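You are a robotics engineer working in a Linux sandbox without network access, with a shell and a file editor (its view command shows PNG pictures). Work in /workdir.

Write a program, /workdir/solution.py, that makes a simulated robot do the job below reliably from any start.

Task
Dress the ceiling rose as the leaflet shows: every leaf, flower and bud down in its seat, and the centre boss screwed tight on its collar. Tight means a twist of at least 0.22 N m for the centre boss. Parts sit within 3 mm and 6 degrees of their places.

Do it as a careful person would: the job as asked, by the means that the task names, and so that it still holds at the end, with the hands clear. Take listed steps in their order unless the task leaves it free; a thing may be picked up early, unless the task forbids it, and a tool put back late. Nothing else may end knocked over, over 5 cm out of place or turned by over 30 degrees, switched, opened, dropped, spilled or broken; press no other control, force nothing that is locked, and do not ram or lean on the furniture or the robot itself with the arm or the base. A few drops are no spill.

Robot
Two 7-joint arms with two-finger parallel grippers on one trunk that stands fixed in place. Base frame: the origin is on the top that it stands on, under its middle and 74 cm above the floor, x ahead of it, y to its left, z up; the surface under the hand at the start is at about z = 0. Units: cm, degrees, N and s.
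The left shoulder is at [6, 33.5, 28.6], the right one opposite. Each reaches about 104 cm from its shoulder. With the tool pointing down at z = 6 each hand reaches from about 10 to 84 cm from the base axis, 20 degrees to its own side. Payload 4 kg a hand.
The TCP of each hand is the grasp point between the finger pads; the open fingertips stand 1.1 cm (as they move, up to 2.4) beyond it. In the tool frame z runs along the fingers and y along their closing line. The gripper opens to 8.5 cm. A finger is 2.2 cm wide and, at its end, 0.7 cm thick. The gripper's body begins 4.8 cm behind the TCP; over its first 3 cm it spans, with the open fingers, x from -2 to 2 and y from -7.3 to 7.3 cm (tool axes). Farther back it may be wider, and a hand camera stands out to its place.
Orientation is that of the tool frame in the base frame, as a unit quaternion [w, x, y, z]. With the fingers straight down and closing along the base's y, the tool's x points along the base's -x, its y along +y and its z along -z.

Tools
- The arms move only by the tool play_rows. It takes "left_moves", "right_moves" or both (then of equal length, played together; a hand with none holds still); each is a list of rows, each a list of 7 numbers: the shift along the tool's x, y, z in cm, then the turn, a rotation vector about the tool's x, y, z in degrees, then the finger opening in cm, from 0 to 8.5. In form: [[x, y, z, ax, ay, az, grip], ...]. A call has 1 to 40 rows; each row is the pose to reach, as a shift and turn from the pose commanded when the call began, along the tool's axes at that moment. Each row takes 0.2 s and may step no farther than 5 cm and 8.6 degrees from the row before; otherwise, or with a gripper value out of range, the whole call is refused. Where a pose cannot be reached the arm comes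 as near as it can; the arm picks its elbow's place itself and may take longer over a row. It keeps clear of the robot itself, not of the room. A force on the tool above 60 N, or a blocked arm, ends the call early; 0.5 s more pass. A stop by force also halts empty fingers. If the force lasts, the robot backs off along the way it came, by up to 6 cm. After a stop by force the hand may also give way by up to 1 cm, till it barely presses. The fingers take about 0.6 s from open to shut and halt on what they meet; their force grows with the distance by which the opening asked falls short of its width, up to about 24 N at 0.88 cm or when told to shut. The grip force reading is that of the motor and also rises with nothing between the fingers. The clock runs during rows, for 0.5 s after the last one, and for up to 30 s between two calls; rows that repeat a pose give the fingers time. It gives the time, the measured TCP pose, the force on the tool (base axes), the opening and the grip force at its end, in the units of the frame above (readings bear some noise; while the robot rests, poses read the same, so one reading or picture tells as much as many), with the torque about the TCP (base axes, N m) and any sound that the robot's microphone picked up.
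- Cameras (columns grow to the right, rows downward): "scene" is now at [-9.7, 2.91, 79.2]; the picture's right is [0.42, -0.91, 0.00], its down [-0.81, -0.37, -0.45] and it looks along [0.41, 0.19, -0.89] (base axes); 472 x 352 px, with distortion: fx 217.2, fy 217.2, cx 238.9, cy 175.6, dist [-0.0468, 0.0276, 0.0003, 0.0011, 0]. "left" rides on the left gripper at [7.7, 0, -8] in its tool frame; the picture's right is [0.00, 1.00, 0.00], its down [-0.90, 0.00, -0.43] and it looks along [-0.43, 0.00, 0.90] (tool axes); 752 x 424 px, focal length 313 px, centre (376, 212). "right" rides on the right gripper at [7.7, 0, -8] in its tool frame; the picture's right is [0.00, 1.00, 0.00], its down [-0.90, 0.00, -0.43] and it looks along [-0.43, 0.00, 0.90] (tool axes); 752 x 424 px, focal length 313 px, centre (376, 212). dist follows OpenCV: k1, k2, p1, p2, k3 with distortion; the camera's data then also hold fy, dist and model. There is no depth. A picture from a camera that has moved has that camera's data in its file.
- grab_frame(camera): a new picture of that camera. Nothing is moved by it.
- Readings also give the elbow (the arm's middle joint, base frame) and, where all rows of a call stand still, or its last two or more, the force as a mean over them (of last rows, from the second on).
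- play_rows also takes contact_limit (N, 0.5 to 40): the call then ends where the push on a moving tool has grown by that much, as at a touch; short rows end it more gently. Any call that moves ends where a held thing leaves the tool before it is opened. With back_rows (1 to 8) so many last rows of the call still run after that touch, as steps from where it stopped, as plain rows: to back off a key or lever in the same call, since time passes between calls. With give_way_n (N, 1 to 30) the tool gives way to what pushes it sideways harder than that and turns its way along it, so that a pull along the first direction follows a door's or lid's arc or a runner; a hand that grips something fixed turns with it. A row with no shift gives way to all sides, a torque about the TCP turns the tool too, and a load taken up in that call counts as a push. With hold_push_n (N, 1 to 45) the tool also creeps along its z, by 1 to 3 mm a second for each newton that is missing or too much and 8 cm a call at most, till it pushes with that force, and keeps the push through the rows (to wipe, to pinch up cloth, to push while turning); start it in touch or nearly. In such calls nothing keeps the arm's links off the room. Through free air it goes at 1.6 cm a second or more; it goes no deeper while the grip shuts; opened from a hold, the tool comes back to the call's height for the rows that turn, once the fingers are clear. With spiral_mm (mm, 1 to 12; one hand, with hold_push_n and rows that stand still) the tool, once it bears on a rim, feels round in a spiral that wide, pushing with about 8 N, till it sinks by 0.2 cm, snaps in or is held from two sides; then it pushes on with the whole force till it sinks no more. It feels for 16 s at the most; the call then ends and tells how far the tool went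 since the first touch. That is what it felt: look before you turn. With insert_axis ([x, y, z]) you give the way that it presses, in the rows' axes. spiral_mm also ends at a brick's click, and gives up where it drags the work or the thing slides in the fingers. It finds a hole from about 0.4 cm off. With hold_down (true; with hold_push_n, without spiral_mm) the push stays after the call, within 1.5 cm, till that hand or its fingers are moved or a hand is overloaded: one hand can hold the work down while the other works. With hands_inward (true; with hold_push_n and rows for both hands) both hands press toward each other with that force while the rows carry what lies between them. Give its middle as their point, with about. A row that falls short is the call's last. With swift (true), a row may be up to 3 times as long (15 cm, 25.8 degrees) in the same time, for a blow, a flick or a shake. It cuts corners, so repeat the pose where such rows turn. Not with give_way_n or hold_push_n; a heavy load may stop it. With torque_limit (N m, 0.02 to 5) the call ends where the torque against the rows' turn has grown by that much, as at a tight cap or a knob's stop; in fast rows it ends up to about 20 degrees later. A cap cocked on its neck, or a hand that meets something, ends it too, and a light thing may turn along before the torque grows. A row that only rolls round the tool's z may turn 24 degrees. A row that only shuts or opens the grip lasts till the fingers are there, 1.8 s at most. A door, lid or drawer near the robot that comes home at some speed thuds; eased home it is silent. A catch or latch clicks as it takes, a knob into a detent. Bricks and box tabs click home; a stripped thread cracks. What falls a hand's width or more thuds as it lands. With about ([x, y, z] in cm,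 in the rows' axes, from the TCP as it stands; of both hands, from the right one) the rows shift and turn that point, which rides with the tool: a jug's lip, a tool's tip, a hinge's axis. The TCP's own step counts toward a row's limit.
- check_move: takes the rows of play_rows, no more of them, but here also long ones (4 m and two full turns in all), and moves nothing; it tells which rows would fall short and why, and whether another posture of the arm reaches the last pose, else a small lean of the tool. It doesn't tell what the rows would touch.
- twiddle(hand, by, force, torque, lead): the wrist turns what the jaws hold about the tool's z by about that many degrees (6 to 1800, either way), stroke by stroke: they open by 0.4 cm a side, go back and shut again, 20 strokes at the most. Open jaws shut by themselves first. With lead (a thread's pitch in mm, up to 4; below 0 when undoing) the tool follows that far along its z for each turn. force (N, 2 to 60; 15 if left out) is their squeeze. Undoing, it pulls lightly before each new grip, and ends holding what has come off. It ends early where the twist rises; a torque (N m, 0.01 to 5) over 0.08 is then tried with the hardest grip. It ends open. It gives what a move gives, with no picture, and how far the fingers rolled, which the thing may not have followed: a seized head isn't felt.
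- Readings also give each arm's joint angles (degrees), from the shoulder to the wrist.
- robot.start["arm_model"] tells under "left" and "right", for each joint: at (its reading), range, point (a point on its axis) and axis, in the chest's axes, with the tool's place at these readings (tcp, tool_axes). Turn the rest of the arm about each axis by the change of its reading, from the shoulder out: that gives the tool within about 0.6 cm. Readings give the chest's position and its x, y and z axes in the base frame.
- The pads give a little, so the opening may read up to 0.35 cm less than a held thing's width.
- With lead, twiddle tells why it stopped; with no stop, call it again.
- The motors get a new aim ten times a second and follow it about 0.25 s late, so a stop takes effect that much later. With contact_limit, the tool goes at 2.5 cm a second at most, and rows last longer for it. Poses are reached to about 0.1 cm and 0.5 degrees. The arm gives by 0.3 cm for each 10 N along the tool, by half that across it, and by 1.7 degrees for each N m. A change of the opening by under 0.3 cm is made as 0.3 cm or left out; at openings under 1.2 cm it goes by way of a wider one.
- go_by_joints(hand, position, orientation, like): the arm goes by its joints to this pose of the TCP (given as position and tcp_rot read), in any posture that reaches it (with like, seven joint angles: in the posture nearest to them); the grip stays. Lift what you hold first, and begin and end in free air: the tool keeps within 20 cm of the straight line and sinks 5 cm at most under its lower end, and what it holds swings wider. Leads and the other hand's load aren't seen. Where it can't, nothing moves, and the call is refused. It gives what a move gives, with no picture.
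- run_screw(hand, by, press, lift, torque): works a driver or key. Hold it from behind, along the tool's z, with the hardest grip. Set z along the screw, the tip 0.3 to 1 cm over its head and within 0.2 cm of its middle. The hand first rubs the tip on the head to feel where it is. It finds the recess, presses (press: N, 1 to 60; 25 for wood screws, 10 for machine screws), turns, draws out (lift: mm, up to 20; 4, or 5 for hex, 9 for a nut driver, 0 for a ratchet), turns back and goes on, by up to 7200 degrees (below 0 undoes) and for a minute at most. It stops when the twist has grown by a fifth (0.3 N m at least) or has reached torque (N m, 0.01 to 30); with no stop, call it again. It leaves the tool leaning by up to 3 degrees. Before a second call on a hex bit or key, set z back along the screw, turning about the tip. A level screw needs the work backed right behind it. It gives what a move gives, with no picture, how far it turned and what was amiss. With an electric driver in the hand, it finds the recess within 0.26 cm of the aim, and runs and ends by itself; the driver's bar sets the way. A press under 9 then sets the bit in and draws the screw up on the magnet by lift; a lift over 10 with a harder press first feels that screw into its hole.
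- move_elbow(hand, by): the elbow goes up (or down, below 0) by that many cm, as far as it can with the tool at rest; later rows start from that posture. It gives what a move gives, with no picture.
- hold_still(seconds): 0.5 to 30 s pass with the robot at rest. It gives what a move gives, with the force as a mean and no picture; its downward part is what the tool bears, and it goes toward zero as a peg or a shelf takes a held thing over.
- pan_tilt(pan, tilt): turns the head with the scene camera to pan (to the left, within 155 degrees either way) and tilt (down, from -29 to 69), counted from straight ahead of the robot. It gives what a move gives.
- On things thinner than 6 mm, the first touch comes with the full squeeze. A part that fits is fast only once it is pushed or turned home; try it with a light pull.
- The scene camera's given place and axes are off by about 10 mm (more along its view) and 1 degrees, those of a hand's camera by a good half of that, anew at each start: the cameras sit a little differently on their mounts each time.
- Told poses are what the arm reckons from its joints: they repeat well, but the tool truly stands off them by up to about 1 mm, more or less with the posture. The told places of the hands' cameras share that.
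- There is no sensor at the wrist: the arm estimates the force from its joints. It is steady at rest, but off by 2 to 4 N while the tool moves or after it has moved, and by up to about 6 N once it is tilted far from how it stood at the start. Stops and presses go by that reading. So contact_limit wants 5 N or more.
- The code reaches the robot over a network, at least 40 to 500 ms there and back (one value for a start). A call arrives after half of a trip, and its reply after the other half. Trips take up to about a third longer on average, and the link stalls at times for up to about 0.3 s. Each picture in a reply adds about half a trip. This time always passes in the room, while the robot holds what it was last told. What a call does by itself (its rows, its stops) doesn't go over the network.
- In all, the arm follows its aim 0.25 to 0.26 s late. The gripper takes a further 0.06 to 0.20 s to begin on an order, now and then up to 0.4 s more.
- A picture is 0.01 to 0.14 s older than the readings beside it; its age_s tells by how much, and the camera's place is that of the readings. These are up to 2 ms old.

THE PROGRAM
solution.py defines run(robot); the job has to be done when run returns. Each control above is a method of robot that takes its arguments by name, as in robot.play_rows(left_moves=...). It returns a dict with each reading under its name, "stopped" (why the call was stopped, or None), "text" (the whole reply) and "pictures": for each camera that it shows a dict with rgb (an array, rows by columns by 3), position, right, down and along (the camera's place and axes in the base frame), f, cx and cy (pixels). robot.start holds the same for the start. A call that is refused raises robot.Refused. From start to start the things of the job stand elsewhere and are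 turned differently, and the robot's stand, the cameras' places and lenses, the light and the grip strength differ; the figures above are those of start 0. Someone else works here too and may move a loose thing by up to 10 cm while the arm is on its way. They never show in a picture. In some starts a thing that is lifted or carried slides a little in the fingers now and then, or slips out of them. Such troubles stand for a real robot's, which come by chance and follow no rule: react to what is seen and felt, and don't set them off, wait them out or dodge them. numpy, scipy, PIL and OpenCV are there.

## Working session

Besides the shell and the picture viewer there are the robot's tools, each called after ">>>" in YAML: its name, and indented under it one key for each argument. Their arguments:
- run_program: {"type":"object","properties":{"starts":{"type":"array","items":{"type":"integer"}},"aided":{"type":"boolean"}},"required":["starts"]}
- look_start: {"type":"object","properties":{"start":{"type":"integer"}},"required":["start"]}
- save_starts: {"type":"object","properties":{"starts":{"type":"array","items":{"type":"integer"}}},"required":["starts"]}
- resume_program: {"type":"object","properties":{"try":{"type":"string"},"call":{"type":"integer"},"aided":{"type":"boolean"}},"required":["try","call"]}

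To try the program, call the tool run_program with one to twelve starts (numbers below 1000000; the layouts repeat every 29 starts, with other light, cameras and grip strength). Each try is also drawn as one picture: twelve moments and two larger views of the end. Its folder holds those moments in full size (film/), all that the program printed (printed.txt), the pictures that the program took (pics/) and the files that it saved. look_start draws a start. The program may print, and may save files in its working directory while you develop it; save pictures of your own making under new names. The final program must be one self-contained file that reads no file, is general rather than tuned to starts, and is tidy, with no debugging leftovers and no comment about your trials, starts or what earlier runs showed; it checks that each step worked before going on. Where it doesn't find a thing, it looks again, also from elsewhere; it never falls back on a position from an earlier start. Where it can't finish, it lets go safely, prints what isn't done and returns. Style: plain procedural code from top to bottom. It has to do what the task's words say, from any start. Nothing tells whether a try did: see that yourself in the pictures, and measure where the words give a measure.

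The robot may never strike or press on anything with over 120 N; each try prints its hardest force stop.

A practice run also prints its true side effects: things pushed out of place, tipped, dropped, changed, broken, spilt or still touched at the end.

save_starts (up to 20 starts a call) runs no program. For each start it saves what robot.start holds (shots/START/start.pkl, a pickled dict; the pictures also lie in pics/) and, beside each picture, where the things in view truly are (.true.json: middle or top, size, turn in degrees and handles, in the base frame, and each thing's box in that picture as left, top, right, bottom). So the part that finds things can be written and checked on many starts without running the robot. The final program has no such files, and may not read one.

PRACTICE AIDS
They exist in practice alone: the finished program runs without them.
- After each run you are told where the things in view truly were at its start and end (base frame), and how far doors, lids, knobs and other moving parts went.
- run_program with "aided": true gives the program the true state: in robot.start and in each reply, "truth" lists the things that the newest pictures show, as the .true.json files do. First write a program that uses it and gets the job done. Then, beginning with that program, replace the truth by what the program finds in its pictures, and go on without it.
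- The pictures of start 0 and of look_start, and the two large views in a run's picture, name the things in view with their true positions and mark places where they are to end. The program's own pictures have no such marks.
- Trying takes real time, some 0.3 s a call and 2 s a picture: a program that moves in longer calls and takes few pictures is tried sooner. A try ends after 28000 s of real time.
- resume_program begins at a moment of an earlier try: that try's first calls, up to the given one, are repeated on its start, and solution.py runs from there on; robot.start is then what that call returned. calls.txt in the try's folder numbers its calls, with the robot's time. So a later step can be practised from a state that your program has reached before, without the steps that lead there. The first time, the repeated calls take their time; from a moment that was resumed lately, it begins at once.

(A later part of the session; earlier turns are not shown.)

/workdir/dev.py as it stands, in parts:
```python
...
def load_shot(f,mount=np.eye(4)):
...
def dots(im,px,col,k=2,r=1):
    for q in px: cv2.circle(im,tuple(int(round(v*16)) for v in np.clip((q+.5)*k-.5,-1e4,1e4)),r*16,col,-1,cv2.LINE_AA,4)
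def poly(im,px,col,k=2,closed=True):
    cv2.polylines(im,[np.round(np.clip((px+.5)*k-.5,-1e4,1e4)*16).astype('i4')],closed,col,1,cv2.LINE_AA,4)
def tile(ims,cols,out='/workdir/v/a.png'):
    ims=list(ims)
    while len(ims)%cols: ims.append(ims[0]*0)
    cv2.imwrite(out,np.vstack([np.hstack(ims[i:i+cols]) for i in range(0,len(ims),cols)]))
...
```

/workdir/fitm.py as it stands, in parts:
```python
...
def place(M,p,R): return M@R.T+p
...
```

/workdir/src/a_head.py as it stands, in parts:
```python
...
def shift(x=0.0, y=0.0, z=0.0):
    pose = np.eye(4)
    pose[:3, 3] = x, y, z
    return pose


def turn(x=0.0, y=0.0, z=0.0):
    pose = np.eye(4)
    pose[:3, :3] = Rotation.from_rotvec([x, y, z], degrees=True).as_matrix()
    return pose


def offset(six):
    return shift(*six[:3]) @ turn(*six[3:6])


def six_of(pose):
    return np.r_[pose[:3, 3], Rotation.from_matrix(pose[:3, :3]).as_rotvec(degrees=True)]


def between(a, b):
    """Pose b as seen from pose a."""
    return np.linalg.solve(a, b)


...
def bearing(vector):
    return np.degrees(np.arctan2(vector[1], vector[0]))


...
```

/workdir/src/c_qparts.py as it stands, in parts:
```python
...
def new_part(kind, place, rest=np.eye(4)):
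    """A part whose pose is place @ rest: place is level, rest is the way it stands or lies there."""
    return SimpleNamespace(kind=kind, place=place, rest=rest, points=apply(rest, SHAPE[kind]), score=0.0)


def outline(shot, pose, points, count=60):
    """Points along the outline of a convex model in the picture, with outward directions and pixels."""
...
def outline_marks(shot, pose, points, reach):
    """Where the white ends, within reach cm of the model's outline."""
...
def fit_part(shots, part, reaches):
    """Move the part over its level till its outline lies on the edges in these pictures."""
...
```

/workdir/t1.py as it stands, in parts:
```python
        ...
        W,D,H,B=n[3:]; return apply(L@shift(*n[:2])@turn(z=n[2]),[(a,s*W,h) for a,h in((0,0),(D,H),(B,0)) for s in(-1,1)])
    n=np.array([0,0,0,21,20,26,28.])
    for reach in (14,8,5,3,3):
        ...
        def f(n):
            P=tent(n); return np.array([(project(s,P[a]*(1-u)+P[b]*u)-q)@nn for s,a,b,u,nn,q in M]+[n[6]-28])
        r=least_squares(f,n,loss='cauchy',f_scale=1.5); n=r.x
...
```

View /workdir/v/b.png

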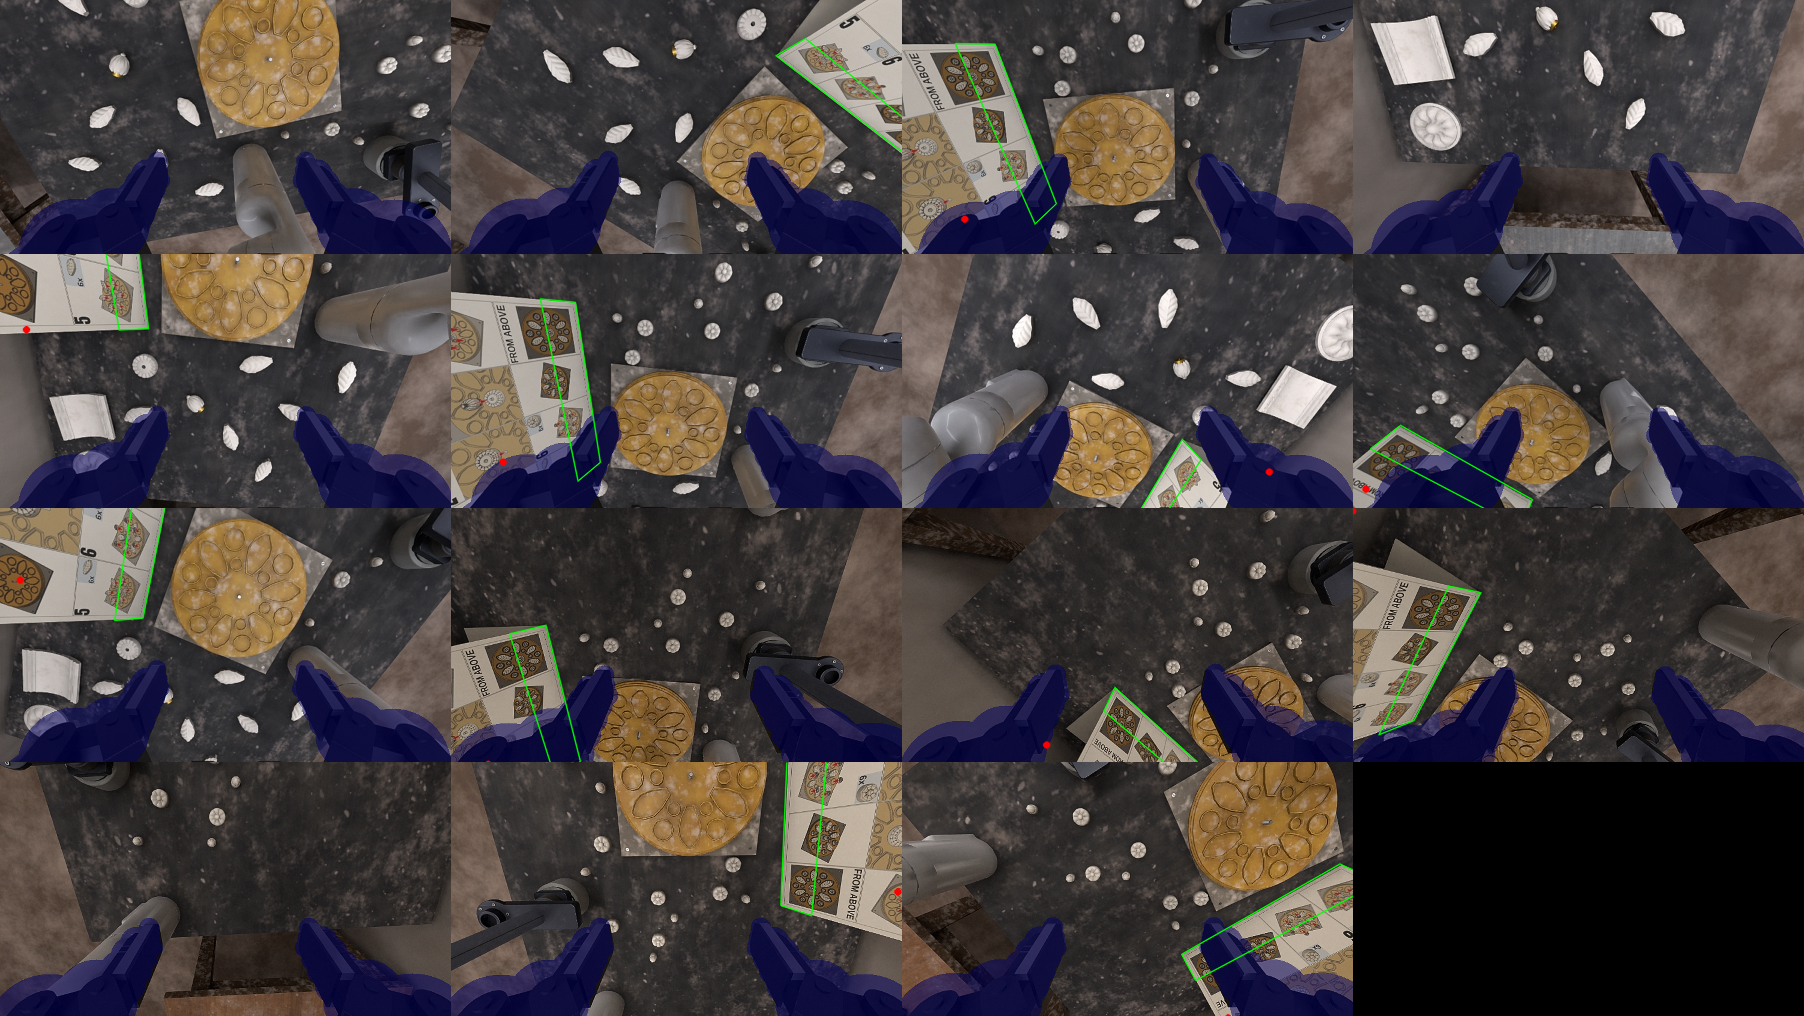

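```bash
cd /workdir; export OMP_NUM_THREADS=1; sed -i 's/n=np.array(\[0,0,0,21,20,26,28.\])/n=np.array([0,0,0,21,13,26.5,28.])/; s/+\[n\[6\]-28\])/+[n[6]-28,3*(np.hypot(n[4],n[5])-29.7)]*1)/; s/loss=.cauchy.,f_scale=1.5/loss="soft_l1",f_scale=1.5/' t1.py; python3 t1.py; cat lib3.py | head -120; cat ex4.py | head -80
```

```text
012_start15 0.87 [23.521  3.875] -2 [-0.218 -0.39   0.617 21.205 14.408 25.971 28.   ] 0.6084841444807876 [112  29  54]
012_start19 0.79 [21.998 -0.6  ] 0 [-0.344 -0.062  0.742 21.125 14.004 26.19  28.   ] 0.9948616063483389 [101  52  31]
013_start0 0.83 [21.009 -6.471] 6 [-0.342 -0.092  0.529 21.094 14.017 26.184 28.   ] 0.5151312517301553 [116  37  62]
013_start7 0.78 [23.003  1.456] -1 [-0.17  -0.423  0.677 21.091 13.68  26.365 28.   ] 0.5130494609316527 [92 30 42]
013_start20 0.9 [22.998 -0.574] 0 [ 0.004  0.468  0.618 21.124 14.132 26.122 28.   ] 0.757936401056946 [78 48 20]
013_start23 0.84 [22.502  0.406] -4 [-0.154  0.026  0.173 21.136 14.2   26.085 28.   ] 0.9749219736687156 [75 29 40]
013_start26 0.85 [22.579 -9.31 ] -4 [-0.122  0.884  0.662 21.047 13.572 26.412 28.   ] 1.000752611497876 [116  55  21]
def tip(w):
    s=w/11.4-0.091
    return 1.1+5.7*(np.sqrt(1-s*s)-0.759)
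def rep(h,tag,r=None):
    l=st.last
    print(f"{tag}: t={l['t']} p={l[h+'_position']} w={l[h+'_width']} gf={l[h+'_grasp_force']} F={l[h+'_ft_force']} T={l[h+'_ft_torque']} stop={l['stopped']}",{k:v for k,v in l.items() if not k.startswith(('left_','right_','chest','head','t','pictures','stopped')) and 'allow' not in k})
def go(h,p,R=None,**kw):
    return move(h,p,st.cmd[h][1] if R is None else R,short=True,**kw)
def grip(h,w):
    st.grip[h]=w; return play(h,[st.cmd[h]]*3)
def things(h,name=None):
    r=st.robot.grab_frame(camera=h)
    if name: pickle.dump({'pic':r['pictures'][h],'hand':h,'truth':r.get('truth'),'last':{k:v for k,v in st.last.items() if k not in('pictures',)}},open(f'{name}.pkl','wb'))
    return r.get('truth')
def near(h,name,xy):
    T=things(h,name)
    if not T: return
    t=min(T,key=lambda t:np.hypot(t['centre'][0]-xy[0],t['centre'][1]-xy[1])); print('   truth',name,t['name'],t['centre'],t['yaw'],t['tilt'])
C=np.array([34.15,-0.03]); FLOOR=2.6
def pol(r,a): return C+r*np.array([np.cos(np.radians(a)),np.sin(np.radians(a))])
def pick_place(h,name,xy,yaw,w,dest,yaw2,off=0,err=(0,0),gap=0.55):
    u=lambda a: np.array([np.cos(np.radians(a)),np.sin(np.radians(a))])
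    xy=np.array(xy)+off*u(yaw); dest=dest+off*u(yaw2)+err
    z=tip(w)+gap
    grip(h,w+2)
    if joints(h,[*xy,13],down(yaw)) is None: return
    snap(h,name+'0')
    go(h,[*xy,z+3],settle=2); snap(h,name+'1')
    go(h,[*xy,z],settle=2); snap(h,name+'2')
    grip(h,0); rep(h,name+' grip'); near(h,name+'3',xy)
    go(h,[*xy,13],settle=2); rep(h,name+' lift'); near(h,name+'4',xy)
    joints(h,[*dest,13],down(yaw2)); snap(h,name+'5')
    go(h,[*dest,z+FLOOR+1.2],settle=2); near(h,name+'6',dest)
    go(h,[*dest,z+FLOOR-0.3],step=0.1,contact_limit=5); rep(h,name+' down'); print('   sink',st.last[h+'_position'][2]-z-FLOOR); near(h,name+'7',dest)
    grip(h,w+0.8); near(h,name+'8',dest)
    go(h,[*dest,13],settle=2); near(h,name+'9',dest); print('   want',dest)
def run(robot):
    init(robot)
    joints('left',[35,45,22],down(-90))
    h='right'
    pick_place(h,'budA',[44.9,-34.7],180,1.8,pol(6.4,0),180)
    pick_place(h,'budB',[45.1,-28.9],180,1.8,pol(6.4,-60),120,err=(0.35,0))
    pick_place(h,'flowA',[40.9,-20.7],180,3.4,pol(11,-120),150)
    pick_place(h,'flowB',[34.0,-24.7],180,3.4,pol(11,0),180,err=(0.3,0.1))
    joints(h,[35,-45,22],down(90))
    h='left'
    pick_place(h,'leafA',[35.4,24.1],121,4.0,pol(9,30),210,off=-0.62)
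    pick_place(h,'leafB',[29.1,34.9],174,4.0,pol(9,-30),150,off=-0.62)
    pick_place(h,'leafC',[50.1,39.6],-120,4.0,pol(9,-90),-90,off=0.62,err=(0,0.3))
    for i,y in enumerate((60,120,180,240)):
        view(h,[*C,3],y,0,24,f'end{i}')
```

View /workdir/v/a.png

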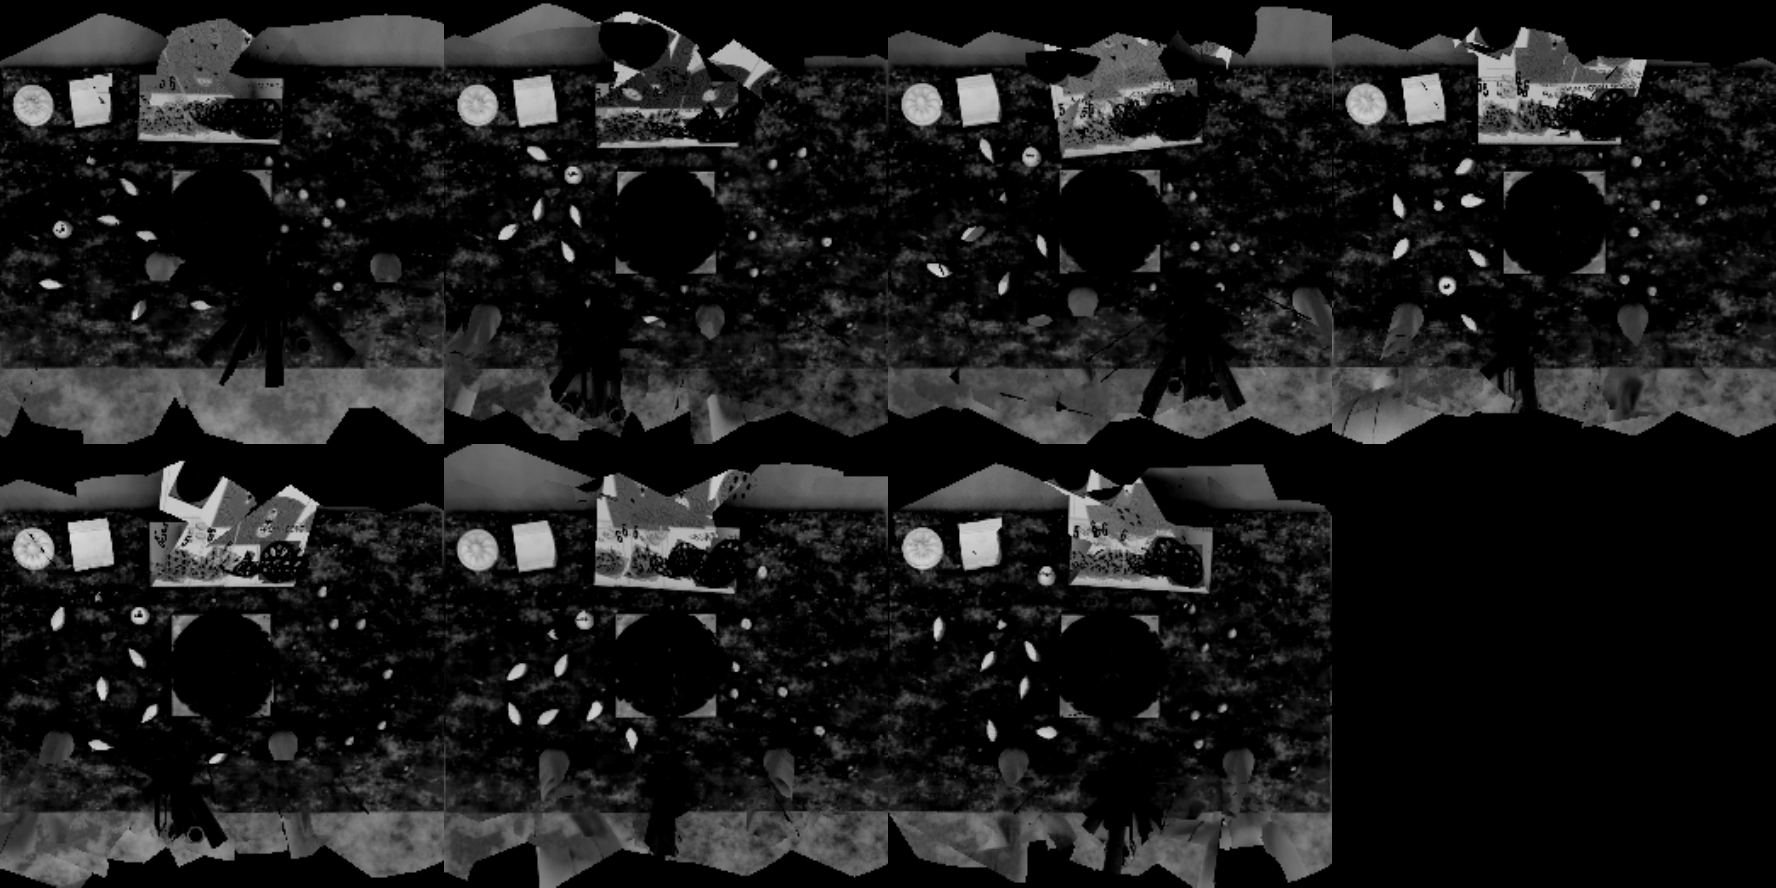

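```bash
cd /workdir; export OMP_NUM_THREADS=1; ls runs/ ; cat > t2.py <<'E'
from dev import *
R=glob.glob('runs/011*')[0]
MT={'left':offset([0.344,-0.222,-0.486,0.035,-0.315,0.078]),'right':offset([-0.372,-0.649,-0.235,0.157,0.666,0.288])}
ims=[]
for name,kind,xy,yaw,off in (('budA','bud',[44.9,-34.7],0,0),('budB','bud',[45.1,-28.9],0,0),('flowA','flower',[40.9,-20.7],0,0),('flowB','flower',[34,-24.7],0,0),('leafA','leaf',[35.4,24.1],-59,0),('leafB','leaf',[29.1,34.9],-6,0),('leafC','leaf',[50.1,39.6],-120,0)):
    h='left' if kind=='leaf' else 'right'; held=None
    for k in (0,1,2,3,4,6,7,9):
        s=load_shot(f'{R}/{name}{k}.pkl',MT[h])
        if k==3: held=between(s.tool,shift(*xy)@turn(z=yaw))
        p=new_part(kind,shift(*xy)@turn(z=yaw) if k<3 else s.tool@held if k<9 else last); first=p.place.copy()
        if k==7: last=p.place.copy()
        fit_part([s],p,(0.5,0.25,0.15)); m=outline_marks(s,p.place,p.points,0.15)
        print(name,k,six_of(between(shift(*first[:3,3])@s.tool@shift(*(between(s.tool,first)[:3,3]*0))*0+np.r_[np.c_[s.tool[:3,:3],first[:3,3]],[[0,0,0,1]]],p.place))[:2],round(bearing(between(first,p.place)[:,0]),1),round(p.score,2),len(m[0]))
        o=outline(s,p.place,p.points)[2]; c=(o.max(0)+o.min(0))/2; kk=min(4,230/np.ptp(o,axis=0).max()/1.3)
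        M=np.array([[kk,0,115-kk*c[0]],[0,kk,115-kk*c[1]]]); im=s.rgb[:,:,::-1].astype(float); im=(255*(im/255)**0.7).astype('u1'); im[s.free==0,0]+=40
        im=cv2.warpAffine(im,M,(230,230),flags=cv2.INTER_CUBIC); poly(im,o*kk+M[:,2],(0,255,0),1); dots(im,m[2]*kk+M[:,2],(0,0,255),1,1); ims.append(im)
tile(ims,8)
E
python3 t2.py
```

```text
002_start1
004_start7
005_start11
006_start11
007_start11
008_start11
009_start11
010_start11
011_start11
012_start15
012_start19
013_start0
013_start12
013_start20
013_start23
013_start26
013_start7
budA 0 [-0.126 -0.015] -5.9 0.96 60
budA 1 [-0.199 -0.015] -1.8 0.96 60
budA 2 [-0.184  0.006] -2.1 0.73 53
budA 3 [-0.044  0.013] 88.1 0.0 18
budA 4 [-0.209  0.012] 2.2 0.0 15
budA 6 [-0.258  0.011] 2.1 0.0 21
budA 7 [-0.452 -0.037] 3.4 0.0 20
budA 9 [-0.14  -0.024] -1.8 0.72 59
budB 0 [-0.077  0.03 ] -16.5 0.95 59
budB 1 [-0.235  0.033] -18.6 0.92 60
budB 2 [-0.145  0.045] -0.1 0.62 52
budB 3 [0.11  0.022] 111.5 0.0 24
budB 4 [-0.139  0.01 ] -3.5 0.0 16
budB 6 [-0.086  0.078] 10.0 0.0 18
budB 7 [-0.132  0.074] 4.0 0.0 21
budB 9 [-0.257  0.329] 0.5 0.93 60
flowA 0 [-0.121 -0.005] -1.0 0.96 60
flowA 1 [-0.137 -0.003] 0.2 0.98 60
flowA 2 [-0.179  0.022] 0.4 0.97 60
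flowA 3 [-0.188  0.006] -1.8 0.0 35
flowA 4 [-0.162 -0.061] -1.6 0.74 35
flowA 6 [-0.115  0.004] -0.1 0.0 35
flowA 7 [-0.188  0.02 ] -3.3 0.81 35
flowA 9 [-0.168  0.046] 0.5 0.95 60
flowB 0 [-0.118 -0.052] 2.8 0.97 60
flowB 1 [-0.146 -0.054] 0.8 0.98 60
flowB 2 [-0.152 -0.014] 2.0 0.98 60
flowB 3 [-0.171 -0.034] 0.8 0.85 37
flowB 4 [-0.163 -0.069] -0.7 0.72 33
flowB 6 [-0.19  -0.038] 1.1 0.82 37
flowB 7 [-0.225  0.014] 2.0 0.0 36
flowB 9 [-0.114 -0.07 ] 0.7 1.0 60
leafA 0 [-0.062 -0.201] -0.2 1.0 60
leafA 1 [-0.112 -0.154] -1.1 1.0 60
leafA 2 [-0.132 -0.159] -0.9 1.0 60
leafA 3 [-0.227  0.002] -2.4 0.88 43
leafA 4 [-0.033 -0.043] -0.6 0.87 42
leafA 6 [ 0.063 -0.038] -0.4 0.88 44
leafA 7 [ 0.058 -0.018] -0.1 0.89 44
leafA 9 [ 0.065 -0.03 ] 0.6 0.99 60
leafB 0 [-0.032 -0.148] -0.1 1.0 60
leafB 1 [-0.036 -0.166] -0.1 0.01 0
leafB 2 [-0.855  0.424] -1.8 0.11 2
leafB 3 [ 0. -0.] -0.0 0.0 0
leafB 4 [0.334 0.094] 15.2 0.0 6
leafB 6 [ 0.355 -0.019] -1.3 0.0 27
leafB 7 [-0.059  0.063] 6.3 0.0 33
leafB 9 [ 0.352 -0.051] -0.1 0.75 58
leafC 0 [0.016 0.038] 0.7 1.0 60
leafC 1 [-0.01   0.034] 1.0 1.0 60
leafC 2 [-0.019  0.013] 0.8 0.99 60
leafC 3 [-0.003 -0.039] 0.4 0.9 44
leafC 4 [ 0.835 -0.106] 0.1 0.13 14
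leafC 6 [0.334 0.11 ] 1.3 0.1 37
leafC 7 [-0.204  0.009] 7.1 0.44 36
leafC 9 [-0.019 -0.103] 2.5 0.56 60
```

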